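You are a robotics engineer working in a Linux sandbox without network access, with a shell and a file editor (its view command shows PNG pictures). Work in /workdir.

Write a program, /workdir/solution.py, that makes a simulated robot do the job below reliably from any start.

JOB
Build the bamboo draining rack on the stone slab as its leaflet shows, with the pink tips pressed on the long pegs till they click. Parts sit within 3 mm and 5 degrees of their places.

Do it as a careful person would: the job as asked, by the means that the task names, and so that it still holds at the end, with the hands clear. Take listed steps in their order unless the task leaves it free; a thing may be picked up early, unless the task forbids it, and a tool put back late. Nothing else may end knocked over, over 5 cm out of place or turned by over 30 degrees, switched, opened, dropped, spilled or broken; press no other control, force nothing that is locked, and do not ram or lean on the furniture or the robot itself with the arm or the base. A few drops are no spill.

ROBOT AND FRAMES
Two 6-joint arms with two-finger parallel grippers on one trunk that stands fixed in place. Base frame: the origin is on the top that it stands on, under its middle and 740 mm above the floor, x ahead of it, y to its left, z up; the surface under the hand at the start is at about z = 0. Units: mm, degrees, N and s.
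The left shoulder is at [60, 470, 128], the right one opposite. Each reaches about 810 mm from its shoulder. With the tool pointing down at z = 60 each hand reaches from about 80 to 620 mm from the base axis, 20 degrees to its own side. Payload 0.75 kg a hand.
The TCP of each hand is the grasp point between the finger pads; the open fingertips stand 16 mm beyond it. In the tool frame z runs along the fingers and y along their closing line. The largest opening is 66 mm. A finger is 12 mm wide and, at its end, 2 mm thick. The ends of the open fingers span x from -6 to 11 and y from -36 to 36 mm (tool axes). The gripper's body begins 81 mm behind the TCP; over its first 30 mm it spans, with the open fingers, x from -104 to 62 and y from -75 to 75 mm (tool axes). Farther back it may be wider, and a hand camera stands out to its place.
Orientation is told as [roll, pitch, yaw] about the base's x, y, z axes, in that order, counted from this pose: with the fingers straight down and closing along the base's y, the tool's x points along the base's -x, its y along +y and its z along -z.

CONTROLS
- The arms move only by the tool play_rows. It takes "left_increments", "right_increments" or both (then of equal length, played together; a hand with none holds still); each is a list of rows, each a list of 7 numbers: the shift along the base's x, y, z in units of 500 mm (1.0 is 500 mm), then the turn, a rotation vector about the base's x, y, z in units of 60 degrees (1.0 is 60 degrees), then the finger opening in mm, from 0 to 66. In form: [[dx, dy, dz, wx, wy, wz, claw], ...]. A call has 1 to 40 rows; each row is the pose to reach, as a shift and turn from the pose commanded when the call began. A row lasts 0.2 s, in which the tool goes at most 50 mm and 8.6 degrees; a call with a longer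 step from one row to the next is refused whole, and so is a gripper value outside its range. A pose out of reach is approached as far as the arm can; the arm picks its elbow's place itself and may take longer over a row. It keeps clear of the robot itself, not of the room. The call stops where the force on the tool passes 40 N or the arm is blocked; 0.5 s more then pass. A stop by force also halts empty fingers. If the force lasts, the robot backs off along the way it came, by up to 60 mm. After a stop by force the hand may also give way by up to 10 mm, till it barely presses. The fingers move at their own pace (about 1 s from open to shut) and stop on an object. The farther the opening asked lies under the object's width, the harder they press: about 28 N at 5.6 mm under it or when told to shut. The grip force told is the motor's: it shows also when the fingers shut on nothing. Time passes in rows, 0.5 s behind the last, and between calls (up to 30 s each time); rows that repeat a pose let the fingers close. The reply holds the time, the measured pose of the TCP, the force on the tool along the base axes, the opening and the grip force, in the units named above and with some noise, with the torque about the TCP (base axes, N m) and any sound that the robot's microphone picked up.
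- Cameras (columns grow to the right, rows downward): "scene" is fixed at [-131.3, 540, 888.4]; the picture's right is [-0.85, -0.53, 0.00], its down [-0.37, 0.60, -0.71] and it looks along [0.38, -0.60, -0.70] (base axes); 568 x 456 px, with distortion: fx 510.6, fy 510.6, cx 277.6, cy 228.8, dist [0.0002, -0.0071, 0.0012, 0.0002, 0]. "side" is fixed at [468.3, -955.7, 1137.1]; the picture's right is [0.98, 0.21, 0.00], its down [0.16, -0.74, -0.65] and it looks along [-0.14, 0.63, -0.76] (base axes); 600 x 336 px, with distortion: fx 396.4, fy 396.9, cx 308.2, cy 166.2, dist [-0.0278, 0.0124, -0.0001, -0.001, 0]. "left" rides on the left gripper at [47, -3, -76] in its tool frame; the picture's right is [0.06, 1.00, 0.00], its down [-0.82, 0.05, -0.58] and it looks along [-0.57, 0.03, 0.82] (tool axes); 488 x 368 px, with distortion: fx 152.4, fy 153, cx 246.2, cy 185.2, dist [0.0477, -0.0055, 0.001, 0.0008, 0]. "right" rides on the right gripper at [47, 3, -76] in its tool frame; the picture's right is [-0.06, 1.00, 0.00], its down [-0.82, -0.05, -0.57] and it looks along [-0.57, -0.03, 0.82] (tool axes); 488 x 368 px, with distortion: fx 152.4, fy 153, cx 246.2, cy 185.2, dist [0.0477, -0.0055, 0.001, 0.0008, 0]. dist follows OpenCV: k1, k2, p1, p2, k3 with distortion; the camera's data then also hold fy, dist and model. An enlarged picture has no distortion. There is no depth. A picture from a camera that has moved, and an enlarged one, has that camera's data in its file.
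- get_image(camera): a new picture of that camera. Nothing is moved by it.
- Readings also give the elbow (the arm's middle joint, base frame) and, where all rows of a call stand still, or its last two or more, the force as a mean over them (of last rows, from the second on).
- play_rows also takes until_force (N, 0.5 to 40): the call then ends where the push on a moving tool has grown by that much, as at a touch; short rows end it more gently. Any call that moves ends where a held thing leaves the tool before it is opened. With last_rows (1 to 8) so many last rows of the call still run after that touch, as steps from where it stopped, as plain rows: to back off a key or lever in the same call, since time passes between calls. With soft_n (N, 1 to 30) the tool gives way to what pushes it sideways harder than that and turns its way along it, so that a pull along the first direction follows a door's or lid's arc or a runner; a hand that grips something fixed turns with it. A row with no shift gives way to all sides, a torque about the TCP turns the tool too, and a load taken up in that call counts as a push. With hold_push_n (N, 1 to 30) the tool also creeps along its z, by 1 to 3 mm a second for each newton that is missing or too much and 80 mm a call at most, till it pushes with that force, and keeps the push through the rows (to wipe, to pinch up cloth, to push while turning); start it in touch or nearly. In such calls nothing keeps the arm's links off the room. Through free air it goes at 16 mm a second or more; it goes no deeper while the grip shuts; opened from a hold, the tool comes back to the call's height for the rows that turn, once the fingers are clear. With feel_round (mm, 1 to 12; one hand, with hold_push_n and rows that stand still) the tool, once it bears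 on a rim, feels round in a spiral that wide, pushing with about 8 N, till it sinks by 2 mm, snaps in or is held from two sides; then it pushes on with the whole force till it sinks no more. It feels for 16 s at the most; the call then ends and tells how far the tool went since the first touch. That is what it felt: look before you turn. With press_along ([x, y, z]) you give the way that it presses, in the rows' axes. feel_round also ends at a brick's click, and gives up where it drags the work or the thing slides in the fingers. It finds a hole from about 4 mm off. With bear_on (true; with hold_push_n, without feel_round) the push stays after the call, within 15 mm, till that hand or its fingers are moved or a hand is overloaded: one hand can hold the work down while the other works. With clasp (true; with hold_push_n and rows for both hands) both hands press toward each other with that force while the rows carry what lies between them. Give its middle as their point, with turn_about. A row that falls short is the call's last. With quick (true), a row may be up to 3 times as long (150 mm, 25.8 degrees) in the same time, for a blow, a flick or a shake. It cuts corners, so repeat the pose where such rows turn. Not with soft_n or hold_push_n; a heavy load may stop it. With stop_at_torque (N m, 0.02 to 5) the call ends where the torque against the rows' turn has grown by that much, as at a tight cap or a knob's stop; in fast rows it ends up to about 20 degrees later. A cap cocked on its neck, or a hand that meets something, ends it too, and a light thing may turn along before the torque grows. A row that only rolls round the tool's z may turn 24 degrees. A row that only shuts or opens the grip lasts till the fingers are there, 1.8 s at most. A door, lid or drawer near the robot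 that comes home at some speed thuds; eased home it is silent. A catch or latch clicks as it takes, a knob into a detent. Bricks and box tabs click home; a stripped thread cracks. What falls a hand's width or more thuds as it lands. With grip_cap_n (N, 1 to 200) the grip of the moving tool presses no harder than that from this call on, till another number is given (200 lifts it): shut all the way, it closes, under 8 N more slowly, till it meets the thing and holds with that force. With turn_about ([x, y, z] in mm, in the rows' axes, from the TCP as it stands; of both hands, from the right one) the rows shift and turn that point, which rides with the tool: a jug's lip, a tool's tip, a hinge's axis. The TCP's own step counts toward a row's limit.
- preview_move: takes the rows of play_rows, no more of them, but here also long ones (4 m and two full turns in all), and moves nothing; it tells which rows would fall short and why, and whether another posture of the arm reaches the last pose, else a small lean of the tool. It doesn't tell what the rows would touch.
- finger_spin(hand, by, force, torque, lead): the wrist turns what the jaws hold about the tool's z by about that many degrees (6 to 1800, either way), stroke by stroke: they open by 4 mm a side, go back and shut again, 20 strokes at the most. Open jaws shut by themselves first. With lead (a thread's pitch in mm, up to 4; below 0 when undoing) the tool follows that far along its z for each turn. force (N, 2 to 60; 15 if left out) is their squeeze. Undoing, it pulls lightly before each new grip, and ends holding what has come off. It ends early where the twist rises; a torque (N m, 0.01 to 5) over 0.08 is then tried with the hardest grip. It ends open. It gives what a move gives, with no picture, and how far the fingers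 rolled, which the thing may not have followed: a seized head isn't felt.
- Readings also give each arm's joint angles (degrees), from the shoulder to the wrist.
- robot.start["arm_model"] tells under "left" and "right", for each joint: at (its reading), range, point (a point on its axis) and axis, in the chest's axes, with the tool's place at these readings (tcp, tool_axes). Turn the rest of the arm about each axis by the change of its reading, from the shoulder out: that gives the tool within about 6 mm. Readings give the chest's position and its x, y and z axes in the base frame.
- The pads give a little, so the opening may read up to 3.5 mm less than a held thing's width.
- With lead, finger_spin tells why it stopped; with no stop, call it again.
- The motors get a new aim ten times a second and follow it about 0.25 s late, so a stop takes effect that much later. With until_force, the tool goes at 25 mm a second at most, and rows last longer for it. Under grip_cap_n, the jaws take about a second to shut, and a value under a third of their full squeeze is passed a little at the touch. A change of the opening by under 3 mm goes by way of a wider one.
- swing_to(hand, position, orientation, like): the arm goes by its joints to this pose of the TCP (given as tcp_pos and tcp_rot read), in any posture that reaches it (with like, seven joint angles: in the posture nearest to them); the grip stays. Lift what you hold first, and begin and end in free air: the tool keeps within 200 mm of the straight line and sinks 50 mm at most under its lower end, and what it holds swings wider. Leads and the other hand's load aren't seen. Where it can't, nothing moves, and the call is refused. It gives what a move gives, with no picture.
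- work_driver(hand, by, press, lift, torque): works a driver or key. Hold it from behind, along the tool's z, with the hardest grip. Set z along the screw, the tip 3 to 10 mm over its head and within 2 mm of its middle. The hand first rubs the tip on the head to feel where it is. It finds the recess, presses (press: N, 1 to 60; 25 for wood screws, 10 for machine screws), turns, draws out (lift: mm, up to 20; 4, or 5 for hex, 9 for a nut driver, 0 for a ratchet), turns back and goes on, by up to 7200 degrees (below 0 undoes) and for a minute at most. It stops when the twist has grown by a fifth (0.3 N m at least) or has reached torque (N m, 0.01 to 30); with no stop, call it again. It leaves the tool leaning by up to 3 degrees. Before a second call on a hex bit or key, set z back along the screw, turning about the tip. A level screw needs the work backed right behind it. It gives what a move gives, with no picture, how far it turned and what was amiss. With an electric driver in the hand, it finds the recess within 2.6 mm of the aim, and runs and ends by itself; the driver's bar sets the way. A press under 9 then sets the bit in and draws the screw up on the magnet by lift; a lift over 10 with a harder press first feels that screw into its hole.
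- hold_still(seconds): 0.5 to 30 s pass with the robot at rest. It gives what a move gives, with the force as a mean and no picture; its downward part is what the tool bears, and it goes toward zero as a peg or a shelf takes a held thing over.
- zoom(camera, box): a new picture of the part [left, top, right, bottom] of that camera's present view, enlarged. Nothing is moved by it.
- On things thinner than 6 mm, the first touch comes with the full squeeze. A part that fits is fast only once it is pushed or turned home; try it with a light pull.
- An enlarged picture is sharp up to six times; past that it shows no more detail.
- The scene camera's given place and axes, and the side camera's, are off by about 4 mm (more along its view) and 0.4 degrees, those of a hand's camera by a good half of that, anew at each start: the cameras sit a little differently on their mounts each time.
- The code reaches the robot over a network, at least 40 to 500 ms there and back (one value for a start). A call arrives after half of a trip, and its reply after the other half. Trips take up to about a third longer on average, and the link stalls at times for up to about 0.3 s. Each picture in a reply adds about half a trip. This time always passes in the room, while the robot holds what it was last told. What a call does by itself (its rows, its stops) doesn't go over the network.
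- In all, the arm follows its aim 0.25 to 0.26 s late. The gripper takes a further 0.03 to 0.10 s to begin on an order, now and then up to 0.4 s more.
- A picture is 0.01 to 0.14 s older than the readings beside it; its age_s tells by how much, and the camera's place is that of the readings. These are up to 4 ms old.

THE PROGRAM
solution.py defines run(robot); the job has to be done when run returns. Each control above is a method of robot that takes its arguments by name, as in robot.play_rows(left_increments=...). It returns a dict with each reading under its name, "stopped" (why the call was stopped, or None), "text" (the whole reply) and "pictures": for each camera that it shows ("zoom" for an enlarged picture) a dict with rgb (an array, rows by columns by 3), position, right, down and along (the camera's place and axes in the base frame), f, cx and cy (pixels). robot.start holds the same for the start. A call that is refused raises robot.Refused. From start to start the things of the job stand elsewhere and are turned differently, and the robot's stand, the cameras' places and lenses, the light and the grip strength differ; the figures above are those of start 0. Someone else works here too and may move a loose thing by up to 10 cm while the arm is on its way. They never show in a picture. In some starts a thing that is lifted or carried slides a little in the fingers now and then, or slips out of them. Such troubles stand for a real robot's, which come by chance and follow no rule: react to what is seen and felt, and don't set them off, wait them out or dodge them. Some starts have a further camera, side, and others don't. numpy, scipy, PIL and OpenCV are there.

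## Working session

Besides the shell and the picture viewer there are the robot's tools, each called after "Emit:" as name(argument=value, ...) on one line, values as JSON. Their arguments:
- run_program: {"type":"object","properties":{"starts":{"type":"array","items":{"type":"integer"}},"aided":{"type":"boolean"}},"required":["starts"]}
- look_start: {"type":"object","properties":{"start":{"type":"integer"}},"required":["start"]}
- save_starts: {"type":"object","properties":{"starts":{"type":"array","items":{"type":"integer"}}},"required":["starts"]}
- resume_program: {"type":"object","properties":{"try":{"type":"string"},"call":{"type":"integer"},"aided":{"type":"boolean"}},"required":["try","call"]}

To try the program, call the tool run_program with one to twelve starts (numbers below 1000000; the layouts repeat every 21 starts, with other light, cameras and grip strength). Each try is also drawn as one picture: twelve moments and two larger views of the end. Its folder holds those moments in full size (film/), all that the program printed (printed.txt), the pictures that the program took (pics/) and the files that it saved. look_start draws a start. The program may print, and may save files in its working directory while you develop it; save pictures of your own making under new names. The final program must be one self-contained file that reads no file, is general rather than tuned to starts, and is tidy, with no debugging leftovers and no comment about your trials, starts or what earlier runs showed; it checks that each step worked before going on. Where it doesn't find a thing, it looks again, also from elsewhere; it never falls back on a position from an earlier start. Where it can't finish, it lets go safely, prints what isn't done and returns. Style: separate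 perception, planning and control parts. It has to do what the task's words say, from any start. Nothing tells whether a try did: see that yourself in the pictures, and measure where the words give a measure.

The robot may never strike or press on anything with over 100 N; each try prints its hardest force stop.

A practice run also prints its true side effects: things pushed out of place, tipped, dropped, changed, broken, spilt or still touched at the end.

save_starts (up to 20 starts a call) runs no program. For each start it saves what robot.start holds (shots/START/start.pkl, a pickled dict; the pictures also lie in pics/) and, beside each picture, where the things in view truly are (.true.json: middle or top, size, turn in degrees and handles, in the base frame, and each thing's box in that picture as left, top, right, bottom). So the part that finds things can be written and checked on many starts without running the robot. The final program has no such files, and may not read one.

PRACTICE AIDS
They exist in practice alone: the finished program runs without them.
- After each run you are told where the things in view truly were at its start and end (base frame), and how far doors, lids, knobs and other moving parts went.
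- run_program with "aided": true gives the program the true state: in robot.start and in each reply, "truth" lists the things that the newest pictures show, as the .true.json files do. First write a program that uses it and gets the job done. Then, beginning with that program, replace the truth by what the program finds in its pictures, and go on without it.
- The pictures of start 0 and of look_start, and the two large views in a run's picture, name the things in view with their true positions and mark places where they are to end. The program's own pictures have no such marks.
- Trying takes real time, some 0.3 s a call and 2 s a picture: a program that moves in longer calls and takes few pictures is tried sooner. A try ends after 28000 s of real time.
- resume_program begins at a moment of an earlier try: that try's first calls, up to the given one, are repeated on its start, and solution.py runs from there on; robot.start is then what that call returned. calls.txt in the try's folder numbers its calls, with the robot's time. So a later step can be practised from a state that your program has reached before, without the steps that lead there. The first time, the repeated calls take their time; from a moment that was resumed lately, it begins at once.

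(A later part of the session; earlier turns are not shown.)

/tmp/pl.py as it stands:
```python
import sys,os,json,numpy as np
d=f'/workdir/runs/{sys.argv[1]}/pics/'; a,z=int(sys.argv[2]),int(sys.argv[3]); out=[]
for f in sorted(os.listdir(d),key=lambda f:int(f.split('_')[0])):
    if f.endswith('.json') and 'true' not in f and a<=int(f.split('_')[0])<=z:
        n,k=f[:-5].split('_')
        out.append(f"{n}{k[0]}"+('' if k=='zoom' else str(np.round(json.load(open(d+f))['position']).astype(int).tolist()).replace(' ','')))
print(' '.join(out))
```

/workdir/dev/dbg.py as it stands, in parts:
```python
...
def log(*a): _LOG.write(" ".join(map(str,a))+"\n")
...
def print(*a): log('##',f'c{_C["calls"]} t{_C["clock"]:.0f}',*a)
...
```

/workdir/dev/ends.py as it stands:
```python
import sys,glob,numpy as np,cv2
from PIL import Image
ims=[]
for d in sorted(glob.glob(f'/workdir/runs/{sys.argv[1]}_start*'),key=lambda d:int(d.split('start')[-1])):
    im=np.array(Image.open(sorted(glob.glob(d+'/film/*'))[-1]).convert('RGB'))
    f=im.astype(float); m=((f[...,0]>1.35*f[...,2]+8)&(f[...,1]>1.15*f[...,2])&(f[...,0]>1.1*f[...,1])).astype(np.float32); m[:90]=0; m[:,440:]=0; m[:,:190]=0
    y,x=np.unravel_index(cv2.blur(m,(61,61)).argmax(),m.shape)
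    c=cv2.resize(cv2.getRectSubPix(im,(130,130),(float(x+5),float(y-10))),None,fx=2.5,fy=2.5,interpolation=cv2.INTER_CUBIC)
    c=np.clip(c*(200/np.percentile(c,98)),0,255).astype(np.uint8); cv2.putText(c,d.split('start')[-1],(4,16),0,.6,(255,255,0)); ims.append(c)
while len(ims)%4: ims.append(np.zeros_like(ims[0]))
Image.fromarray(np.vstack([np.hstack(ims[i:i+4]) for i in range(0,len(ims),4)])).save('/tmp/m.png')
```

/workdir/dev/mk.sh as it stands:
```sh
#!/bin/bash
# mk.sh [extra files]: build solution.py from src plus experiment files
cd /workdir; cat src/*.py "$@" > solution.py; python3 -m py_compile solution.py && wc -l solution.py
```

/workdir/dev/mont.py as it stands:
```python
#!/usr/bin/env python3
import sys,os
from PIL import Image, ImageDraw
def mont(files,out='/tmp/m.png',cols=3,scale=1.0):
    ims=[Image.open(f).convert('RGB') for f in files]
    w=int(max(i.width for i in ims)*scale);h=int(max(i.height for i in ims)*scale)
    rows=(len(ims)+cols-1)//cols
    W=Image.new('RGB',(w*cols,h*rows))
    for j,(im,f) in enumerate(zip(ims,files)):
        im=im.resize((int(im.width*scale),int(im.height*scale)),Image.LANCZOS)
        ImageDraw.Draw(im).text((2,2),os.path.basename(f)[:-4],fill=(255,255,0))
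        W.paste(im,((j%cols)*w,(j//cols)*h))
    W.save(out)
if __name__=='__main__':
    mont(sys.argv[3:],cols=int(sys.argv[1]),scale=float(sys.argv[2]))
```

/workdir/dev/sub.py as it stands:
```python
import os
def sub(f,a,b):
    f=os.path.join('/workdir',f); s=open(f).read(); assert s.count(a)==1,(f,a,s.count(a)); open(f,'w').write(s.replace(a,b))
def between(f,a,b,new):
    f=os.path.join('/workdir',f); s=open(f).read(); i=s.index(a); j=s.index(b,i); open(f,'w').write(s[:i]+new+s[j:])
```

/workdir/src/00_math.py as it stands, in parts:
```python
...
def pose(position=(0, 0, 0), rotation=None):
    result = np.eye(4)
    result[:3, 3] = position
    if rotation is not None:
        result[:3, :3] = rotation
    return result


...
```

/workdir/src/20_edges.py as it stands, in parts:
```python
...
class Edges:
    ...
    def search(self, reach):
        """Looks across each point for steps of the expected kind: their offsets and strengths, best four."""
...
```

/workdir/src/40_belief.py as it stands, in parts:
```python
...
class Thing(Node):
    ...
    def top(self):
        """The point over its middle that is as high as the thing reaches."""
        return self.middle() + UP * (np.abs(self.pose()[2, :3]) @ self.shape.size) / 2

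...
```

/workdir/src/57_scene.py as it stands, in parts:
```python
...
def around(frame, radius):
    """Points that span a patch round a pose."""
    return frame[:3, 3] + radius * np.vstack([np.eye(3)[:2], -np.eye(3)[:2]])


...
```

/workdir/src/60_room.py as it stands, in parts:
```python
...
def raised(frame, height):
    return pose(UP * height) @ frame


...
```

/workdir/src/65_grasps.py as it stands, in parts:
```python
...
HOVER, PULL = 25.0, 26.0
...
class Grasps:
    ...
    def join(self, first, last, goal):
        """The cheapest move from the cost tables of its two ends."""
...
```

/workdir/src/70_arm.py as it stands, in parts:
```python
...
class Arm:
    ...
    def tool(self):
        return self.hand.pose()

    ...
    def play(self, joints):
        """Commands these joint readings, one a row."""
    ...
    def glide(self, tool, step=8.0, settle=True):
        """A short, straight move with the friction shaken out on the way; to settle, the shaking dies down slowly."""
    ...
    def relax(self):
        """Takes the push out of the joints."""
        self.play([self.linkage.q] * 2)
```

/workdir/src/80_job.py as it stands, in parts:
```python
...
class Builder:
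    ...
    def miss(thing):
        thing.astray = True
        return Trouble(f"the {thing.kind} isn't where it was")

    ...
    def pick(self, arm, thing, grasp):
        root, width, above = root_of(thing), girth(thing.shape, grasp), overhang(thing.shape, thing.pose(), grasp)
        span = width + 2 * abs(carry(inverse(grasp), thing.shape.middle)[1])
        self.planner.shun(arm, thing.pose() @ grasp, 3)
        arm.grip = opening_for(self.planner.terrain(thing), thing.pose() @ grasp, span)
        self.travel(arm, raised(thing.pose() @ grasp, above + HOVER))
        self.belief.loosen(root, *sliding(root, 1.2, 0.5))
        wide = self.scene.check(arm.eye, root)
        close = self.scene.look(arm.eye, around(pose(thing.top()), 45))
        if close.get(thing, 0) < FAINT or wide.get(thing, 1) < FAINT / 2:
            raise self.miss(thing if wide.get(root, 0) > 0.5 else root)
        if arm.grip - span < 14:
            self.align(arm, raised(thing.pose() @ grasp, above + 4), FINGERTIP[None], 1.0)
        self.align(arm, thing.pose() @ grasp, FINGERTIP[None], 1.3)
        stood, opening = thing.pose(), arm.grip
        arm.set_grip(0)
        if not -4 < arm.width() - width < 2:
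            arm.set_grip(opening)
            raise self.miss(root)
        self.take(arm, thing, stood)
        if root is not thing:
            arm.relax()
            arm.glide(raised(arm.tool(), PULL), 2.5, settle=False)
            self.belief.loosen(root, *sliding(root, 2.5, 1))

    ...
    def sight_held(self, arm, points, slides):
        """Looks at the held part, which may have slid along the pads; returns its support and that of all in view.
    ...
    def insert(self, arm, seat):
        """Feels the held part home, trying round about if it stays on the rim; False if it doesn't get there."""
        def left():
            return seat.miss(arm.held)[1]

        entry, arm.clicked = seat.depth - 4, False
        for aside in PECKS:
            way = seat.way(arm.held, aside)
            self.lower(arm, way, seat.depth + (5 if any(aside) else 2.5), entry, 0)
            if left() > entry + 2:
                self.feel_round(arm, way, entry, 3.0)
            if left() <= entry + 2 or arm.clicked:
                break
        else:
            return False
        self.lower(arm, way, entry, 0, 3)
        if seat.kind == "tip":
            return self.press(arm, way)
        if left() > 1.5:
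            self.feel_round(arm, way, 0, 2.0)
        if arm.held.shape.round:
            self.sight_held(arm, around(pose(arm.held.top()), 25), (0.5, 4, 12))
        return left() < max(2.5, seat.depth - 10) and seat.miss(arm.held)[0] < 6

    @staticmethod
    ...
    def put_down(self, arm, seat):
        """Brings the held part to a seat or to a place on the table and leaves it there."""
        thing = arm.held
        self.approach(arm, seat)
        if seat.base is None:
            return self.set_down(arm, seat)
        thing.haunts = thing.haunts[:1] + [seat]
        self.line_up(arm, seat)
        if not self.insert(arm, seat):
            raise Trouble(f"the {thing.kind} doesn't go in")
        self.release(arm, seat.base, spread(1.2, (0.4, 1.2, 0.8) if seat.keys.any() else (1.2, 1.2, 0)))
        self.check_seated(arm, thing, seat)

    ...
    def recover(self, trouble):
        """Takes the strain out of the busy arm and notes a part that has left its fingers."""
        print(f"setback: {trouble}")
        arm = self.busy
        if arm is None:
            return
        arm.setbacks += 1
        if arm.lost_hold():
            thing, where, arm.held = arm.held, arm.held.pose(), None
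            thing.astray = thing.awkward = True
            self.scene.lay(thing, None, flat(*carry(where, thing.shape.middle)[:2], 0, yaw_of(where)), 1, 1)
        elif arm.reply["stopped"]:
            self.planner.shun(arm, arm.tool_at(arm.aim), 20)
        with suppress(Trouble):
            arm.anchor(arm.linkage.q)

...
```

View /workdir/runs/042_start89/film.png

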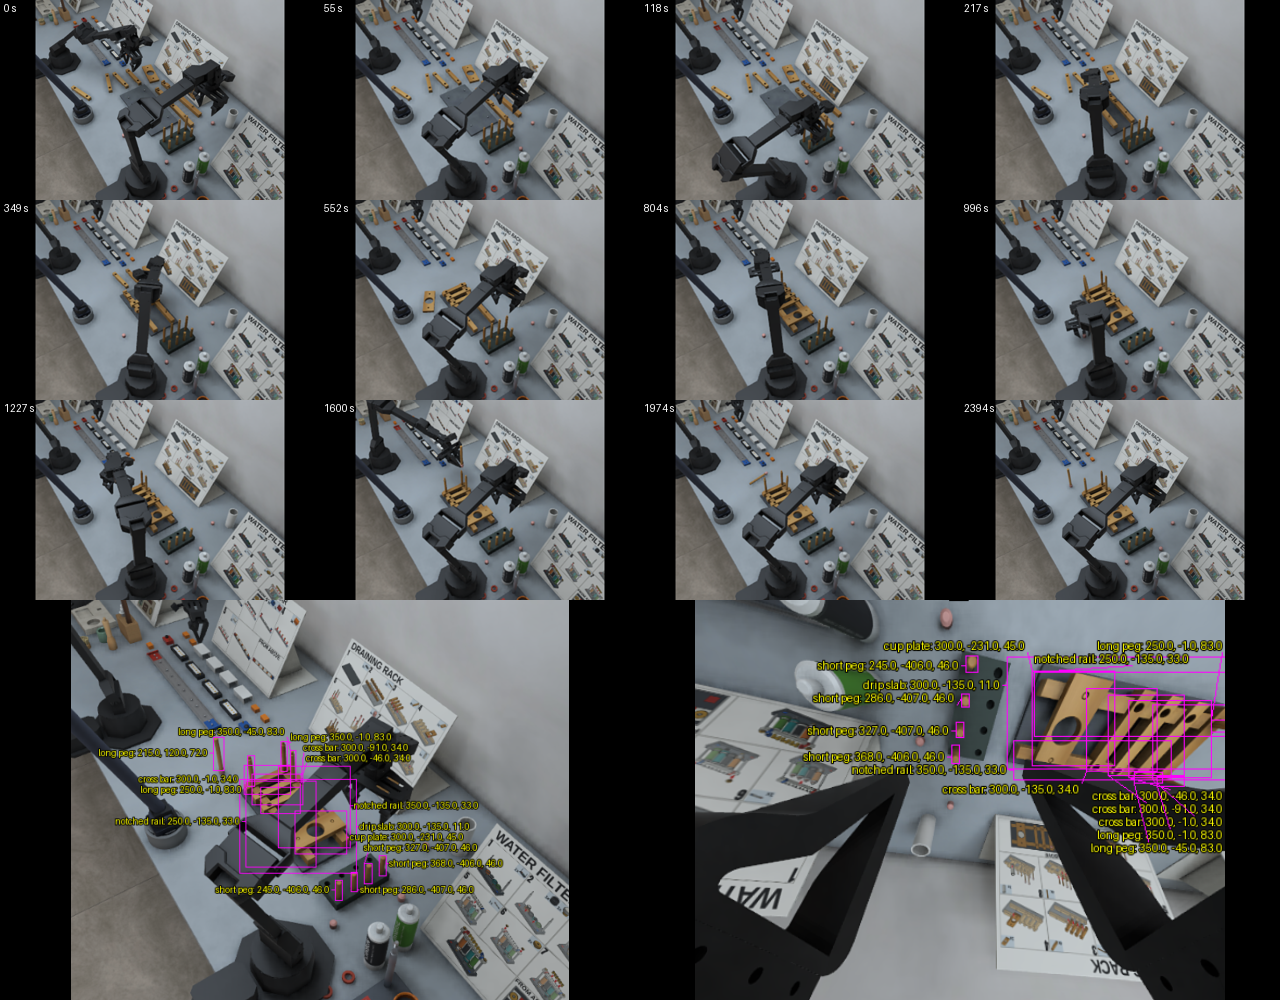

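```bash
cd /workdir; cat > /tmp/e10.py <<'E'
import sys; sys.path.insert(0,'dev')
from sub import sub
sub('src/80_job.py','''        if arm.held.shape.round:
            self.sight_held(arm, around(pose(arm.held.top()), 25), (0.5, 4, 12))
        return left() < max(2.5, seat.depth - 10) and seat.miss(arm.held)[0] < 6
''','''        return left() < max(2.5, seat.depth / 6)
''')
sub('src/80_job.py','''            arm.relax()
            arm.glide(raised(arm.tool(), PULL), 2.5, settle=False)
''','''            arm.draw_out(PULL)
''')
sub('src/80_job.py','''        if not self.insert(arm, seat):
            raise''','''        if not self.insert(arm, seat):
            arm.draw_out(max(seat.depth - seat.miss(thing)[1], 0) + 4)
            raise''')
sub('src/70_arm.py','''        self.play([self.linkage.q] * 2)
''','''        self.play([self.linkage.q] * 2)

    def draw_out(self, height):
        """Rises slowly and without strain, so that the held part doesn't jam in a hole."""
        self.relax()
        self.glide(raised(self.tool(), height), 2.5, settle=False)
''')
E
python3 /tmp/e10.py; python3 dev/ins.py 042; python3 - <<'E'
import glob,re
for f in sorted(glob.glob('/workdir/runs/0[234]*_start*/log.txt')):
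    kind=None; seq=[]
    for l in open(f,errors='ignore'):
        m=re.match(r'\s*SIGHT2 ([a-z ]+) ',l)
        if m: kind=m[1]; seq=[]
        if l.startswith(('   lower','   feel')):
            m=re.search(r'err\[\s*(\S+)\s+(\S+)\s+(\S+)\s+(\S+)\s+(\S+)',l)
            if m: seq.append(l.split()[0][0]+m[3]+'/'+m[5])
        if l.startswith('  inserted') and kind in('bar','rail','plate') and seq and (seq[-1][0]=='f' or 'False' in l): print(f[14:-8],kind,l.split()[1],' '.join(seq))
E
```

```text
rail {'lflT': 3, 'llT': 9}
bar {'llT': 22, 'llfT': 1, 'lflT': 1}
plate {'llT': 6}
long peg {'llfT': 2, 'lflflflfF': 1, 'llT': 19, 'lflflfF': 1, 'lflT': 2, 'llF': 1, 'llfF': 4, 'lflfT': 1}
tip {'lflT': 11, 'llT': 8, 'lflflflflfF': 2, 'llF': 1, 'lflF': 1}
short peg {'llT': 18, 'lflflfllfF': 1, 'llF': 6, 'llfF': 6, 'lflflfF': 2, 'lflfF': 1, 'lflflflfF': 1, 'lflF': 1, 'llfT': 1, 'lflflfllfT': 1}
cup {'llT': 5}
short peg* {'llT': 2, 'lflfF': 1}
tip* {'lflT': 1, 'lflflflflfF': 6, 'llF': 1}
027_start3 rail True l5.67/0.09 l1.48/0.09 f-0.32/-0.21
028_start11 bar False l13.56/0.24 f13.27/0.04
028_start16 bar True l10.43/0.26 l4.94/0.17 f-0.29/-0.03
028_start19 bar True l12.38/-0.05 f7.95/0.04 l3.14/0.04 f-0.67/0.23
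030_start1 bar False l11.43/0.21 l7.39/0.4 f7.21/0.6
030_start17 bar True l9.67/-0.02 l4.14/0.2 f-0.1/-0.19
030_start3 bar True l11.74/-0.34 f3.67/0.44 l2.59/-0.24 f-0.07/0.05
030_start6 bar True l10.77/0.11 l2.35/0.13 f-0.16/-0.44
030_start6 bar True l10.22/0.08 l2.34/-0.03 f0.22/-0.11
032_start55 rail True l5.7/-0.09 l5.59/0.2 f-0.84/-0.48
032_start57 plate False l7.54/-0.12 l3.96/0.12 f3.16/0.12
032_start60 bar True l11.9/0.05 l1.81/0.07 f-0.1/0.09
034_start63 bar True l12.17/-0.02 f5.95/0.24 l5.75/-0.22 f0.08/-0.15
034_start67 bar True l14.6/-0.22 f9.7/-0.34 l7.6/-0.42 f-0.16/-0.16
034_start72 bar True l13.5/0.07 f9.31/0.31 l5.99/0.04 f-0.03/0.21
034_start72 bar True l10.06/-0.1 l5.79/0.03 f-0.4/-0.16
038_start76 bar False l13.63/0. f13.32/0. l12.97/-0.2 f10.9/-0.39 l6.04/-0.18 f4.55/-0.27
042_start23 bar True l9.76/-0.08 l6.06/0.13 f2.64/0.12
```

```bash
cd /workdir; sed -i 's/return left() < max(2.5, seat.depth \/ 6)/return left() < max(3, seat.depth \/ 6)/' src/80_job.py; for d in runs/035_* runs/039_*; do echo "${d#runs/}: $(sed 's/setback: //; s/the [a-z]* arm was stopped: stopped in //; s/; the commanded.*//; s/the //g' $d/printed.txt | uniq -c | sed 's/^ *1 //; s/^ *//' | head -8 | tr '\n' '|' | cut -c1-260)"; done; dev/mk.sh; python3 -m pyflakes solution.py 2>&1 | head; cp solution.py dev/sol_043.py
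```

```text
035_start20: rack is built|
035_start74: 10 rail doesn't go in|rail has slipped out of fingers|holder isn't where it was|long peg isn't where it was|long peg has slid in fingers|slab isn't where it was|5 long peg isn't where it was|too many setbacks with a long peg; giving up|
035_start75: plate isn't where it was|rack is built|
035_start76: 20 short peg can't be made out in hand|too many setbacks with a short peg; giving up|short peg has slid in fingers|not in place: 4 x short peg, 1 x cup|
035_start77: row 11 (right hand): held thing left tool|rack is built|
035_start78: bar isn't where it was|row 15 (left hand): held thing left tool|rack is built|
035_start79: rack is built|
035_start80: rack is built|
035_start81: bar isn't where it was|rack is built|
035_start82: right arm doesn't get to its aim|rack is built|
039_start84: rack is built|
039_start85: rack is built|
039_start86: rail isn't where it was|2 row 11 (right hand): held thing left tool|rail isn't where it was|row 9 (left hand): held thing left tool|no arm can bring a bar to its place|right arm doesn't get to its aim|short peg has slipped out of fingers|rack is built|
039_start87: row 10 (left hand): held thing left tool|tip isn't where it was|rack is built|
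039_start88: bar isn't where it was|rack is built|
039_start89: row 11 (right hand): held thing left tool|3 long peg isn't where it was|right arm doesn't get to its aim|long peg isn't where it was|no arm can bring a long peg to its place|long peg isn't where it was|3 right arm doesn't get to its aim|long peg isn't where it
039_start90: rail isn't where it was|tip doesn't go in|rack is built|
039_start91: no arm can bring a rail to its place|rack is built|
039_start92: no arm can bring a plate to its place|rack is built|
039_start93: no arm can bring a tip to its place|no arm can bring a short peg to its place|rack is built|
039_start94: rail isn't where it was|bar doesn't go in|bar has slid in fingers|bar doesn't go in|bar has slid in fingers|bar doesn't go in|bar has slid in fingers|bar doesn't go in|
2673 solution.py
python3.13: No module named pyflakes
```

Emit:
run_program(starts=[95,96,97,98,99,100,101,102,103,104])

```text
start 95: the program ran to its end; ended at 1414 s after 718 calls; force stops 0; side effects: none; picture: runs/043_start95/film.png
truly, at the start (base frame, mm): drip slab middle [306.0, -132.0, 11.0], turned -92.0 degrees; notched rail middle [436.0, -113.0, 19.0], turned -91.0 degrees; notched rail middle [477.0, -135.0, 19.0], turned -90.0 degrees; cross bar middle [176.0, 227.0, 10.0], turned 29.0 degrees; cross bar middle [331.0, 129.0, 10.0], turned 6.0 degrees; cross bar middle [121.0, -112.0, 10.0], turned 35.0 degrees; cross bar middle [280.0, 172.0, 10.0], turned 6.0 degrees; long peg middle [181.0, -355.0, 69.0], turned -85.0 degrees; long peg middle [221.0, -352.0, 69.0], turned -85.0 degrees; long peg middle [262.0, -348.0, 69.0], turned -85.0 degrees; long peg middle [303.0, -345.0, 69.0], turned -85.0 degrees; short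 peg middle [184.0, -399.0, 46.0], turned -85.0 degrees; short peg middle [225.0, -396.0, 46.0], turned -85.0 degrees; short peg middle [266.0, -392.0, 46.0], turned -85.0 degrees; short peg middle [307.0, -389.0, 46.0], turned -85.0 degrees; cup plate middle [451.0, 144.0, 7.0], turned 3.0 degrees
truly, at the end (base frame, mm): drip slab middle [306.0, -132.0, 11.0], turned -92.0 degrees; notched rail middle [355.0, -134.0, 33.0], turned -92.0 degrees; notched rail middle [255.0, -130.0, 33.0], turned -92.0 degrees; cross bar middle [309.0, -42.0, 34.0], turned 88.0 degrees; cross bar middle [307.0, -87.0, 34.0], turned 88.0 degrees; cross bar middle [305.0, -132.0, 34.0], turned 88.0 degrees; cross bar middle [311.0, 3.0, 34.0], turned -92.0 degrees; long peg middle [360.0, 0.0, 83.0], turned -46.0 degrees; long peg middle [359.0, -44.0, 83.0], turned -31.0 degrees; long peg middle [261.0, 5.0, 83.0], turned -31.0 degrees; long peg middle [259.0, -41.0, 83.0], turned -26.0 degrees; short peg middle [255.0, -131.0, 60.0], turned -33.0 degrees; short peg middle [355.0, -134.0, 60.0], turned -16.0 degrees; short peg middle [257.0, -85.0, 60.0], turned -3.0 degrees; short peg middle [357.0, -89.0, 60.0], turned -2.0 degrees; cup plate middle [302.0, -227.0, 45.0], turned -92.0 degrees
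setback: the right arm was stopped: stopped in row 18 (right hand): the held thing left the tool; the commanded pose is now the measured one
the rack is built

start 96: the program ran to its end; ended at 1288 s after 696 calls; force stops 0; side effects: none; picture: runs/043_start96/film.png
truly, at the start (base frame, mm): drip slab middle [303.0, -134.0, 11.0], turned -86.0 degrees; notched rail middle [430.0, -157.0, 19.0], turned -92.0 degrees; notched rail middle [477.0, -135.0, 19.0], turned -90.0 degrees; cross bar middle [154.0, 184.0, 10.0], turned -136.0 degrees; cross bar middle [272.0, 120.0, 10.0], turned -168.0 degrees; cross bar middle [140.0, -133.0, 10.0], turned 164.0 degrees; cross bar middle [344.0, 135.0, 10.0], turned -2.0 degrees; long peg middle [235.0, -355.0, 69.0], turned -95.0 degrees; long peg middle [276.0, -359.0, 69.0], turned -95.0 degrees; long peg middle [317.0, -363.0, 69.0], turned -95.0 degrees; long peg middle [357.0, -366.0, 69.0], turned -95.0 degrees; short peg middle [231.0, -399.0, 46.0], turned -95.0 degrees; short peg middle [272.0, -403.0, 46.0], turned -95.0 degrees; short peg middle [313.0, -406.0, 46.0], turned -95.0 degrees; short peg middle [354.0, -410.0, 46.0], turned -95.0 degrees; cup plate middle [458.0, 125.0, 7.0], turned 3.0 degrees
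truly, at the end (base frame, mm): drip slab middle [303.0, -134.0, 11.0], turned -86.0 degrees; notched rail middle [253.0, -138.0, 33.0], turned -86.0 degrees; notched rail middle [353.0, -130.0, 33.0], turned -86.0 degrees; cross bar middle [296.0, -44.0, 34.0], turned -86.0 degrees; cross bar middle [303.0, -134.0, 34.0], turned -86.0 degrees; cross bar middle [300.0, -89.0, 34.0], turned 95.0 degrees; cross bar middle [293.0, 0.0, 34.0], turned 94.0 degrees; long peg middle [343.0, 4.0, 83.0], turned -38.0 degrees; long peg middle [346.0, -41.0, 83.0], turned -37.0 degrees; long peg middle [246.0, -48.0, 83.0], turned -28.0 degrees; long peg middle [243.0, -3.0, 83.0], turned -26.0 degrees; short peg middle [350.0, -86.0, 60.0], turned -10.0 degrees; short peg middle [249.0, -93.0, 60.0], turned -9.0 degrees; short peg middle [253.0, -138.0, 60.0], turned -10.0 degrees; short peg middle [353.0, -130.0, 60.0], turned -10.0 degrees; cup plate middle [310.0, -229.0, 45.0], turned -86.0 degrees
setback: the rail isn't where it was
setback: the right arm was stopped: stopped in row 10 (right hand): the held thing left the tool; the commanded pose is now the measured one
the rack is built

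start 97: the program ran to its end; ended at 1101 s after 677 calls; force stops 0; side effects: none; picture: runs/043_start97/film.png
truly, at the start (base frame, mm): drip slab middle [310.0, -129.0, 11.0], turned -90.0 degrees; notched rail middle [430.0, -143.0, 19.0], turned -92.0 degrees; notched rail middle [494.0, -153.0, 19.0], turned -89.0 degrees; cross bar middle [137.0, 213.0, 10.0], turned -155.0 degrees; cross bar middle [259.0, 164.0, 10.0], turned 22.0 degrees; cross bar middle [104.0, 12.0, 10.0], turned -163.0 degrees; cross bar middle [401.0, 140.0, 10.0], turned 13.0 degrees; long peg middle [185.0, -324.0, 69.0], turned -104.0 degrees; long peg middle [225.0, -333.0, 69.0], turned -104.0 degrees; long peg middle [264.0, -343.0, 69.0], turned -104.0 degrees; long peg middle [304.0, -353.0, 69.0], turned -104.0 degrees; short peg middle [174.0, -367.0, 46.0], turned -104.0 degrees; short peg middle [214.0, -376.0, 46.0], turned -104.0 degrees; short peg middle [254.0, -386.0, 46.0], turned -104.0 degrees; short peg middle [294.0, -395.0, 46.0], turned -104.0 degrees; cup plate middle [522.0, 166.0, 7.0], turned -82.0 degrees
truly, at the end (base frame, mm): drip slab middle [310.0, -129.0, 11.0], turned -90.0 degrees; notched rail middle [360.0, -129.0, 33.0], turned -90.0 degrees; notched rail middle [260.0, -129.0, 33.0], turned -90.0 degrees; cross bar middle [309.0, -39.0, 34.0], turned -90.0 degrees; cross bar middle [309.0, 6.0, 34.0], turned 90.0 degrees; cross bar middle [310.0, -129.0, 34.0], turned 91.0 degrees; cross bar middle [310.0, -84.0, 34.0], turned 91.0 degrees; long peg middle [359.0, 6.0, 83.0], turned -60.0 degrees; long peg middle [359.0, -39.0, 83.0], turned -30.0 degrees; long peg middle [259.0, 6.0, 83.0], turned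 -44.0 degrees; long peg middle [259.0, -39.0, 83.0], turned -45.0 degrees; short peg middle [260.0, -130.0, 60.0], turned -59.0 degrees; short peg middle [360.0, -129.0, 60.0], turned -14.0 degrees; short peg middle [260.0, -84.0, 60.0], turned 0.0 degrees; short peg middle [360.0, -84.0, 60.0], turned 1.0 degrees; cup plate middle [311.0, -225.0, 45.0], turned 91.0 degrees
the rack is built

start 98: the program ran to its end; ended at 1168 s after 723 calls; force stops 3, the hardest at 46 N; side effects: none; picture: runs/043_start98/film.png
truly, at the start (base frame, mm): drip slab middle [315.0, -140.0, 11.0], turned -89.0 degrees; notched rail middle [437.0, -126.0, 19.0], turned -89.0 degrees; notched rail middle [490.0, -112.0, 19.0], turned -88.0 degrees; cross bar middle [235.0, 142.0, 10.0], turned 0.0 degrees; cross bar middle [336.0, 127.0, 10.0], turned 6.0 degrees; cross bar middle [155.0, 59.0, 10.0], turned -160.0 degrees; cross bar middle [411.0, 123.0, 10.0], turned -1.0 degrees; long peg middle [274.0, -359.0, 69.0], turned -118.0 degrees; long peg middle [310.0, -378.0, 69.0], turned -118.0 degrees; long peg middle [346.0, -397.0, 69.0], turned -118.0 degrees; long peg middle [382.0, -416.0, 69.0], turned -118.0 degrees; short peg middle [253.0, -398.0, 46.0], turned -118.0 degrees; short peg middle [289.0, -417.0, 46.0], turned -118.0 degrees; short peg middle [326.0, -436.0, 46.0], turned -118.0 degrees; short peg middle [362.0, -455.0, 46.0], turned -118.0 degrees; cup plate middle [522.0, 161.0, 7.0], turned -118.0 degrees
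truly, at the end (base frame, mm): drip slab middle [315.0, -140.0, 11.0], turned -89.0 degrees; notched rail middle [365.0, -140.0, 33.0], turned -90.0 degrees; notched rail middle [265.0, -140.0, 33.0], turned -90.0 degrees; cross bar middle [315.0, -140.0, 34.0], turned 90.0 degrees; cross bar middle [314.0, -50.0, 34.0], turned 90.0 degrees; cross bar middle [315.0, -95.0, 34.0], turned -90.0 degrees; cross bar middle [314.0, -5.0, 34.0], turned -90.0 degrees; long peg middle [364.0, -5.0, 83.0], turned -43.0 degrees; long peg middle [364.0, -49.0, 83.0], turned -17.0 degrees; long peg middle [264.0, -5.0, 83.0], turned -42.0 degrees; long peg middle [264.0, -50.0, 83.0], turned -33.0 degrees; short peg middle [365.0, -95.0, 60.0], turned -13.0 degrees; short peg middle [264.0, -95.0, 60.0], turned -11.0 degrees; short peg middle [265.0, -140.0, 60.0], turned -31.0 degrees; short peg middle [365.0, -140.0, 60.0], turned -1.0 degrees; cup plate middle [316.0, -235.0, 45.0], turned 90.0 degrees
setback: the right arm was stopped: stopped in row 9 (right hand): the held thing left the tool; the commanded pose is now the measured one
setback: the right arm doesn't get to its aim
setback: the right arm was stopped: stopped in row 14 (right hand): the force on the tool passed its limit at 40 N (the readings are from after the stop); the commanded pose is now the measured one
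setback: the right arm fell short of its aim
setback: the right arm was stopped: stopped in row 7 (right hand): the force on the tool passed its limit at 46 N (the readings are from after the stop); the commanded pose is now the measured one
setback: the tip isn't where it was
the rack is built

start 99: the program ran to its end; ended at 1133 s after 672 calls; force stops 0; side effects: none; picture: runs/043_start99/film.png
truly, at the start (base frame, mm): drip slab middle [300.0, -135.0, 11.0], turned -90.0 degrees; notched rail middle [429.0, -138.0, 19.0], turned -91.0 degrees; notched rail middle [476.0, -119.0, 19.0], turned -91.0 degrees; cross bar middle [125.0, 136.0, 10.0], turned 156.0 degrees; cross bar middle [191.0, 40.0, 10.0], turned 180.0 degrees; cross bar middle [126.0, -127.0, 10.0], turned -17.0 degrees; cross bar middle [294.0, 128.0, 10.0], turned 4.0 degrees; long peg middle [254.0, -384.0, 69.0], turned -83.0 degrees; long peg middle [295.0, -379.0, 69.0], turned -83.0 degrees; long peg middle [336.0, -375.0, 69.0], turned -83.0 degrees; long peg middle [376.0, -370.0, 69.0], turned -83.0 degrees; short peg middle [259.0, -428.0, 46.0], turned -83.0 degrees; short peg middle [300.0, -423.0, 46.0], turned -83.0 degrees; short peg middle [341.0, -419.0, 46.0], turned -83.0 degrees; short peg middle [381.0, -414.0, 46.0], turned -83.0 degrees; cup plate middle [505.0, 173.0, 7.0], turned -166.0 degrees
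truly, at the end (base frame, mm): drip slab middle [300.0, -135.0, 11.0], turned -90.0 degrees; notched rail middle [350.0, -135.0, 33.0], turned -90.0 degrees; notched rail middle [250.0, -135.0, 33.0], turned -90.0 degrees; cross bar middle [300.0, 0.0, 34.0], turned -90.0 degrees; cross bar middle [300.0, -90.0, 34.0], turned 90.0 degrees; cross bar middle [300.0, -135.0, 34.0], turned -90.0 degrees; cross bar middle [300.0, -45.0, 34.0], turned 90.0 degrees; long peg middle [350.0, 0.0, 83.0], turned -44.0 degrees; long peg middle [350.0, -45.0, 83.0], turned -31.0 degrees; long peg middle [249.0, 0.0, 83.0], turned -15.0 degrees; long peg middle [249.0, -45.0, 83.0], turned -29.0 degrees; short peg middle [350.0, -90.0, 60.0], turned 1.0 degrees; short peg middle [249.0, -90.0, 60.0], turned 0.0 degrees; short peg middle [249.0, -135.0, 60.0], turned -14.0 degrees; short peg middle [350.0, -135.0, 60.0], turned -14.0 degrees; cup plate middle [299.0, -231.0, 45.0], turned 90.0 degrees
the rack is built

start 100: the program ran to its end; ended at 1179 s after 668 calls; force stops 0; side effects: none; picture: runs/043_start100/film.png
truly, at the start (base frame, mm): drip slab middle [300.0, -135.0, 11.0], turned -90.0 degrees; notched rail middle [425.0, -126.0, 19.0], turned -93.0 degrees; notched rail middle [491.0, -142.0, 19.0], turned -94.0 degrees; cross bar middle [255.0, 174.0, 10.0], turned 8.0 degrees; cross bar middle [126.0, 44.0, 10.0], turned -136.0 degrees; cross bar middle [305.0, 120.0, 10.0], turned 2.0 degrees; cross bar middle [374.0, 141.0, 10.0], turned -5.0 degrees; long peg middle [250.0, -374.0, 69.0], turned -105.0 degrees; long peg middle [289.0, -384.0, 69.0], turned -105.0 degrees; long peg middle [329.0, -394.0, 69.0],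 turned -105.0 degrees; long peg middle [369.0, -405.0, 69.0], turned -105.0 degrees; short peg middle [239.0, -416.0, 46.0], turned -105.0 degrees; short peg middle [278.0, -427.0, 46.0], turned -105.0 degrees; short peg middle [318.0, -437.0, 46.0], turned -105.0 degrees; short peg middle [358.0, -447.0, 46.0], turned -105.0 degrees; cup plate middle [516.0, 189.0, 7.0], turned -157.0 degrees
truly, at the end (base frame, mm): drip slab middle [300.0, -135.0, 11.0], turned -90.0 degrees; notched rail middle [350.0, -134.0, 33.0], turned -90.0 degrees; notched rail middle [250.0, -135.0, 33.0], turned -90.0 degrees; cross bar middle [300.0, -45.0, 34.0], turned 91.0 degrees; cross bar middle [300.0, -135.0, 34.0], turned 91.0 degrees; cross bar middle [300.0, -90.0, 34.0], turned 90.0 degrees; cross bar middle [300.0, 0.0, 34.0], turned 90.0 degrees; long peg middle [350.0, 1.0, 83.0], turned -32.0 degrees; long peg middle [350.0, -44.0, 83.0], turned -29.0 degrees; long peg middle [249.0, 0.0, 83.0], turned -29.0 degrees; long peg middle [250.0, -45.0, 83.0], turned -47.0 degrees; short peg middle [350.0, -90.0, 60.0], turned -13.0 degrees; short peg middle [249.0, -90.0, 60.0], turned -13.0 degrees; short peg middle [249.0, -135.0, 60.0], turned -30.0 degrees; short peg middle [350.0, -135.0, 60.0], turned -14.0 degrees; cup plate middle [300.0, -229.0, 45.0], turned 90.0 degrees
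the rack is built

start 101: the program ran to its end; ended at 1336 s after 717 calls; force stops 0; side effects: none; picture: runs/043_start101/film.png
truly, at the start (base frame, mm): drip slab middle [299.0, -142.0, 11.0], turned -92.0 degrees; notched rail middle [427.0, -149.0, 19.0], turned -86.0 degrees; notched rail middle [488.0, -115.0, 19.0], turned -87.0 degrees; cross bar middle [233.0, 139.0, 10.0], turned 8.0 degrees; cross bar middle [282.0, 130.0, 10.0], turned 0.0 degrees; cross bar middle [405.0, 114.0, 10.0], turned 16.0 degrees; cross bar middle [151.0, 11.0, 10.0], turned -18.0 degrees; long peg middle [202.0, -353.0, 69.0], turned -86.0 degrees; long peg middle [243.0, -350.0, 69.0], turned -86.0 degrees; long peg middle [284.0, -347.0, 69.0], turned -86.0 degrees; long peg middle [325.0, -344.0, 69.0], turned -86.0 degrees; short peg middle [205.0, -397.0, 46.0], turned -86.0 degrees; short peg middle [246.0, -394.0, 46.0], turned -86.0 degrees; short peg middle [287.0, -391.0, 46.0], turned -86.0 degrees; short peg middle [328.0, -388.0, 46.0], turned -86.0 degrees; cup plate middle [527.0, 149.0, 7.0], turned 80.0 degrees
truly, at the end (base frame, mm): drip slab middle [299.0, -142.0, 11.0], turned -92.0 degrees; notched rail middle [349.0, -144.0, 33.0], turned -92.0 degrees; notched rail middle [249.0, -141.0, 33.0], turned -92.0 degrees; cross bar middle [300.0, -98.0, 34.0], turned 88.0 degrees; cross bar middle [303.0, -7.0, 34.0], turned -92.0 degrees; cross bar middle [302.0, -52.0, 34.0], turned 88.0 degrees; cross bar middle [299.0, -142.0, 34.0], turned -92.0 degrees; long peg middle [353.0, -9.0, 83.0], turned -43.0 degrees; long peg middle [351.0, -54.0, 83.0], turned -32.0 degrees; long peg middle [253.0, -6.0, 83.0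], turned -31.0 degrees; long peg middle [252.0, -51.0, 83.0], turned -30.0 degrees; short peg middle [350.0, -99.0, 60.0], turned -14.0 degrees; short peg middle [250.0, -96.0, 60.0], turned -14.0 degrees; short peg middle [248.0, -141.0, 60.0], turned -30.0 degrees; short peg middle [348.0, -144.0, 60.0], turned -17.0 degrees; cup plate middle [295.0, -237.0, 45.0], turned -92.0 degrees
setback: the right arm was stopped: stopped in row 8 (right hand): the held thing left the tool; the commanded pose is now the measured one
setback: the right arm was stopped: stopped in row 9 (right hand): the held thing left the tool; the commanded pose is now the measured one
the rack is built

start 102: the program ran to its end; ended at 1259 s after 732 calls; force stops 0; side effects: none; picture: runs/043_start102/film.png
truly, at the start (base frame, mm): drip slab middle [282.0, -145.0, 11.0], turned -91.0 degrees; notched rail middle [398.0, -112.0, 19.0], turned -90.0 degrees; notched rail middle [457.0, -154.0, 19.0], turned -87.0 degrees; cross bar middle [149.0, -47.0, 10.0], turned 165.0 degrees; cross bar middle [203.0, 131.0, 10.0], turned -150.0 degrees; cross bar middle [305.0, 173.0, 10.0], turned -9.0 degrees; cross bar middle [417.0, 158.0, 10.0], turned -6.0 degrees; long peg middle [248.0, -341.0, 69.0], turned -91.0 degrees; long peg middle [289.0, -341.0, 69.0], turned -91.0 degrees; long peg middle [330.0, -342.0, 69.0], turned -91.0 degrees; long peg middle [371.0, -343.0, 69.0], turned -91.0 degrees; short peg middle [247.0, -385.0, 46.0], turned -91.0 degrees; short peg middle [288.0, -385.0, 46.0], turned -91.0 degrees; short peg middle [329.0, -386.0, 46.0], turned -91.0 degrees; short peg middle [370.0, -387.0, 46.0], turned -91.0 degrees; cup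 plate middle [508.0, 149.0, 7.0], turned -22.0 degrees
truly, at the end (base frame, mm): drip slab middle [282.0, -145.0, 11.0], turned -91.0 degrees; notched rail middle [232.0, -145.0, 33.0], turned -91.0 degrees; notched rail middle [332.0, -146.0, 33.0], turned -91.0 degrees; cross bar middle [282.0, -145.0, 34.0], turned 89.0 degrees; cross bar middle [283.0, -100.0, 34.0], turned -91.0 degrees; cross bar middle [285.0, -10.0, 34.0], turned 89.0 degrees; cross bar middle [284.0, -55.0, 34.0], turned 89.0 degrees; long peg middle [334.0, -11.0, 83.0], turned -45.0 degrees; long peg middle [235.0, -9.0, 83.0], turned -48.0 degrees; long peg middle [234.0, -54.0, 83.0], turned -15.0 degrees; long peg middle [333.0, -56.0, 83.0], turned -15.0 degrees; short peg middle [333.0, -101.0, 60.0], turned -15.0 degrees; short peg middle [233.0, -100.0, 60.0], turned -15.0 degrees; short peg middle [232.0, -145.0, 60.0], turned -30.0 degrees; short peg middle [332.0, -146.0, 60.0], turned -31.0 degrees; cup plate middle [281.0, -240.0, 45.0], turned -91.0 degrees
the rack is built

start 103: the program ran to its end; ended at 1885 s after 1183 calls; force stops 0; side effects: none; picture: runs/043_start103/film.png
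truly, at the start (base frame, mm): drip slab middle [274.0, -131.0, 11.0], turned -92.0 degrees; notched rail middle [402.0, -117.0, 19.0], turned -91.0 degrees; notched rail middle [468.0, -49.0, 19.0], turned 96.0 degrees; cross bar middle [206.0, 162.0, 10.0], turned -5.0 degrees; cross bar middle [258.0, 172.0, 10.0], turned 8.0 degrees; cross bar middle [352.0, 141.0, 10.0], turned -1.0 degrees; cross bar middle [91.0, -10.0, 10.0], turned -178.0 degrees; long peg middle [256.0, -345.0, 69.0], turned -95.0 degrees; long peg middle [297.0, -349.0, 69.0], turned -95.0 degrees; long peg middle [338.0, -352.0, 69.0], turned -95.0 degrees; long peg middle [379.0, -355.0, 69.0], turned -95.0 degrees; short peg middle [253.0, -389.0, 46.0], turned -95.0 degrees; short peg middle [294.0, -392.0, 46.0], turned -95.0 degrees; short peg middle [334.0, -396.0, 46.0], turned -95.0 degrees; short peg middle [375.0, -399.0, 46.0], turned -95.0 degrees; cup plate middle [499.0, 189.0, 7.0], turned -87.0 degrees
truly, at the end (base frame, mm): drip slab middle [274.0, -131.0, 11.0], turned -92.0 degrees; notched rail middle [324.0, -133.0, 33.0], turned -92.0 degrees; notched rail middle [224.0, -129.0, 33.0], turned -92.0 degrees; cross bar middle [274.0, -131.0, 34.0], turned 88.0 degrees; cross bar middle [275.0, -86.0, 34.0], turned -92.0 degrees; cross bar middle [278.0, 4.0, 34.0], turned 88.0 degrees; cross bar middle [277.0, -41.0, 34.0], turned 88.0 degrees; long peg middle [328.0, 2.0, 83.0], turned -46.0 degrees; long peg middle [227.0, -39.0, 83.0], turned -33.0 degrees; long peg middle [228.0, 6.0, 83.0], turned -30.0 degrees; long peg middle [327.0, -43.0, 83.0], turned -3.0 degrees; short peg middle [246.0, -393.0, 46.0], turned -93.0 degrees; short peg middle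 [287.0, -395.0, 46.0], turned -93.0 degrees; short peg middle [328.0, -398.0, 46.0], turned -93.0 degrees; short peg middle [369.0, -400.0, 46.0], turned -93.0 degrees; cup plate middle [270.0, -226.0, 45.0], turned 88.0 degrees
setback: the left arm was stopped: stopped in row 9 (left hand): the held thing left the tool; the commanded pose is now the measured one
setback: the left arm was stopped: stopped in row 9 (left hand): the held thing left the tool; the commanded pose is now the measured one
setback: the right arm was stopped: stopped in row 14 (right hand): the held thing left the tool; the commanded pose is now the measured one
setback: the tip isn't where it was
setback: the tip isn't where it was
setback: the tip isn't where it was
setback: the tip isn't where it was
setback: the tip isn't where it was
setback: the tip isn't where it was
setback: the tip isn't where it was
setback: the tip isn't where it was
setback: the tip isn't where it was
setback: the tip isn't where it was
setback: the tip isn't where it was
setback: the tip isn't where it was
setback: too many setbacks with a tip; giving up
not in place: 1 x tip, 4 x short peg, 1 x cup

start 104: the program ran to its end; ended at 1231 s after 696 calls; force stops 0; side effects: none; picture: runs/043_start104/film.png
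truly, at the start (base frame, mm): drip slab middle [296.0, -147.0, 11.0], turned -90.0 degrees; notched rail middle [436.0, -139.0, 19.0], turned -89.0 degrees; notched rail middle [477.0, -135.0, 19.0], turned -90.0 degrees; cross bar middle [189.0, 174.0, 10.0], turned 52.0 degrees; cross bar middle [282.0, 103.0, 10.0], turned -4.0 degrees; cross bar middle [126.0, -46.0, 10.0], turned -155.0 degrees; cross bar middle [344.0, 112.0, 10.0], turned 2.0 degrees; long peg middle [309.0, -375.0, 69.0], turned -93.0 degrees; long peg middle [349.0, -377.0, 69.0], turned -93.0 degrees; long peg middle [390.0, -379.0, 69.0], turned -93.0 degrees; long peg middle [431.0, -381.0, 69.0], turned -93.0 degrees; short peg middle [306.0, -419.0, 46.0], turned -93.0 degrees; short peg middle [347.0, -421.0, 46.0], turned -93.0 degrees; short peg middle [388.0, -423.0, 46.0], turned -93.0 degrees; short peg middle [429.0, -425.0, 46.0], turned -93.0 degrees; cup plate middle [431.0, 139.0, 7.0], turned -3.0 degrees
truly, at the end (base frame, mm): drip slab middle [296.0, -147.0, 11.0], turned -90.0 degrees; notched rail middle [245.0, -147.0, 33.0], turned -90.0 degrees; notched rail middle [346.0, -147.0, 33.0], turned -90.0 degrees; cross bar middle [295.0, -57.0, 34.0], turned 90.0 degrees; cross bar middle [296.0, -147.0, 34.0], turned -90.0 degrees; cross bar middle [296.0, -102.0, 34.0], turned 90.0 degrees; cross bar middle [295.0, -12.0, 34.0], turned -90.0 degrees; long peg middle [345.0, -12.0, 83.0], turned -42.0 degrees; long peg middle [245.0, -57.0, 83.0], turned -30.0 degrees; long peg middle [245.0, -12.0, 83.0], turned -15.0 degrees; long peg middle [345.0, -56.0, 83.0], turned -14.0 degrees; short peg middle [245.0, -147.0, 60.0], turned -119.0 degrees; short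 peg middle [346.0, -147.0, 60.0], turned -46.0 degrees; short peg middle [345.0, -102.0, 60.0], turned 1.0 degrees; short peg middle [245.0, -102.0, 60.0], turned 1.0 degrees; cup plate middle [295.0, -242.0, 45.0], turned -90.0 degrees
setback: the rail isn't where it was
the rack is built
```

```bash
cd /workdir; ls runs/043_start103 runs/043_start103/film; python3 dev/ends.py 043
```

```text
runs/043_start103:
calls.txt
film
film.png
pics
printed.txt
solution.py

runs/043_start103/film:
00_0s.png
01_52s.png
02_113s.png
03_179s.png
04_291s.png
05_453s.png
06_693s.png
07_901s.png
08_1110s.png
09_1312s.png
10_1612s.png
11_1885s.png
```

View /tmp/m.png

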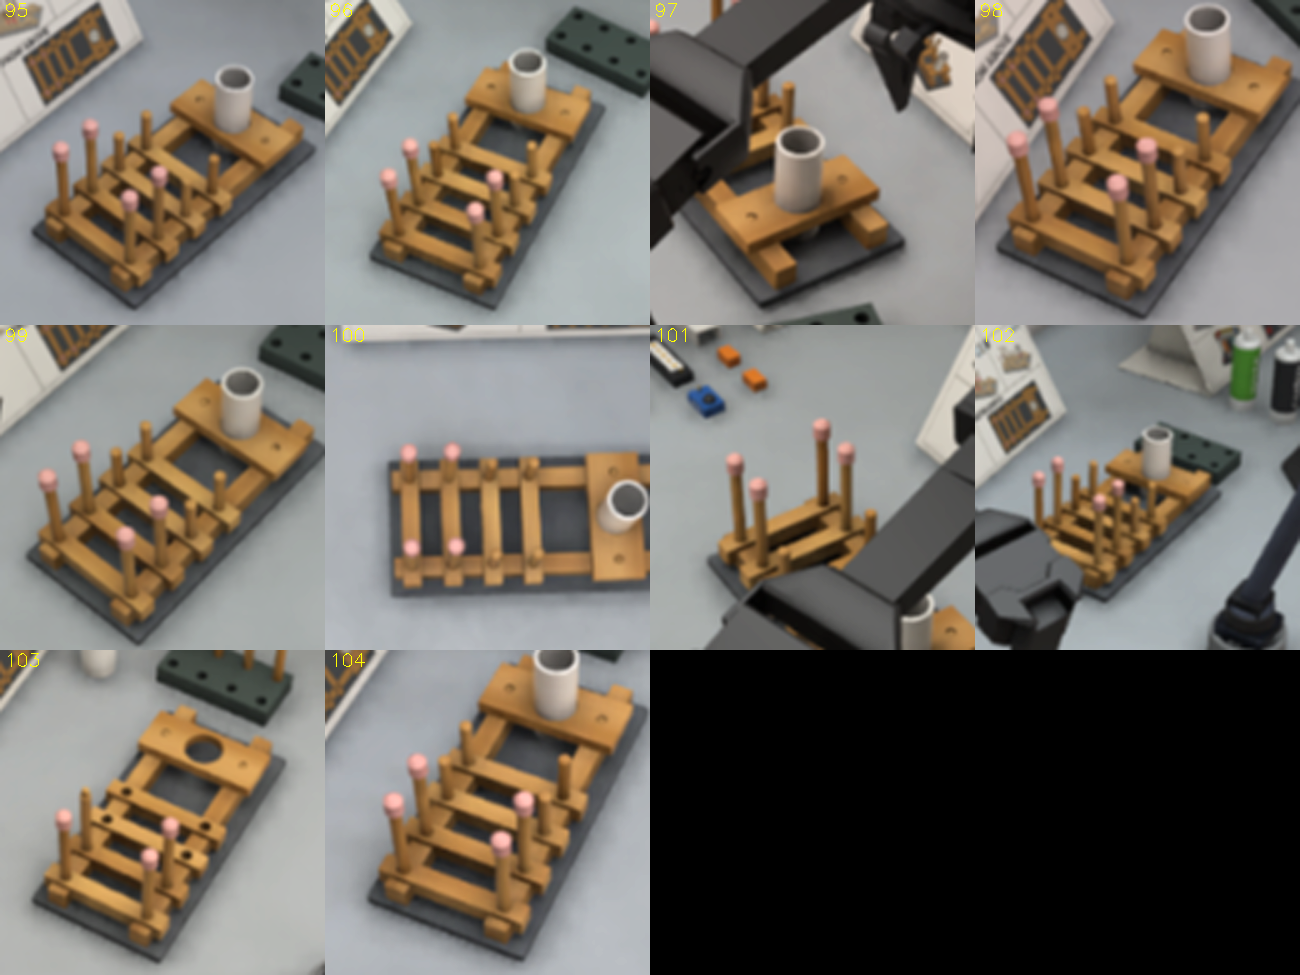

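Emit:
save_starts(starts=[98,103])

```text
shots/98: start.pkl, pics/000_scene.true.json, pics/000_right.true.json, pics/000_left.true.json, pics/000_side.true.json
shots/103: start.pkl, pics/000_scene.true.json, pics/000_right.true.json, pics/000_left.true.json, pics/000_side.true.json
```

```bash
cd /workdir; python3 dev/mont.py 3 0.9 runs/043_start97/film/11_* runs/043_start103/film/11_* runs/043_start98/film/11_*; grep -n "stop\|left the" runs/043_start98/calls.txt | head; grep -v "s play_rows$\|s zoom$\|s swing_to$\|s get_image$\|preview_move$" runs/043_start98/calls.txt | head; python3 /tmp/pl.py 043_start103 590 760
```

```text
590z 597r[160,-113,237] 598z 601r[194,-112,234] 602z 604z 615z 620r[256,-505,140] 621z 628r[258,-457,294] 629z 630z 631z 634r[354,-457,322] 635z 636z 637z 640r[322,-539,344] 641z 642z 643z 646r[271,-456,284] 647z 650r[354,-454,321] 651z 655z 656r[270,-444,370] 659z 660r[201,-313,370] 663z 664r[64,-274,369] 667r[175,-117,356] 671r[297,-149,356] 675r[407,-274,356] 678r[438,-428,359] 681z 682r[272,-423,366] 687l[402,351,357] 691l[370,234,355] 694l[255,140,357] 697z 698l[82,225,367] 702z 703l[201,268,366] 710r[361,-456,137] 711z 715r[356,-458,292] 716z 717z 720r[310,-551,308] 721z 722z 725r[270,-457,334] 726z 727z 730r[354,-455,297] 731z 734r[310,-553,308] 736z 739z 740r[268,-444,369] 743z 744r[200,-314,369] 747z 748r[65,-274,368] 751r[176,-116,357] 755r[296,-149,356] 759r[407,-273,356]
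```

View /tmp/m.png

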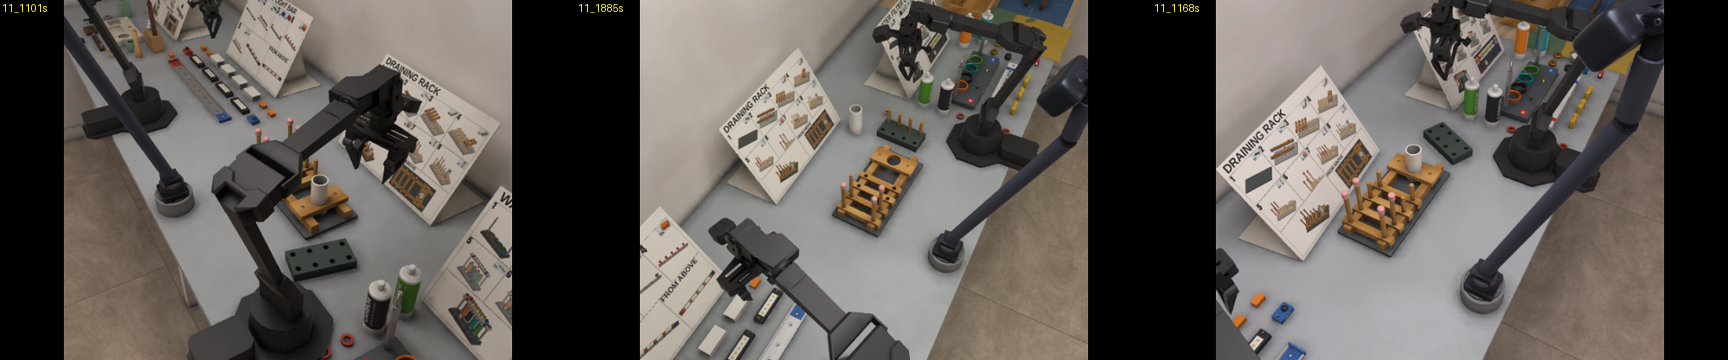

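```bash
cd /workdir/runs/043_start103/pics; python3 /workdir/dev/mont.py 4 0.8 620_right.png 621_zoom.png 628_right.png 629_zoom.png 631_zoom.png 634_right.png 637_zoom.png 640_right.png 643_zoom.png 647_zoom.png 710_right.png 711_zoom.png
```

```text
(no output)
```

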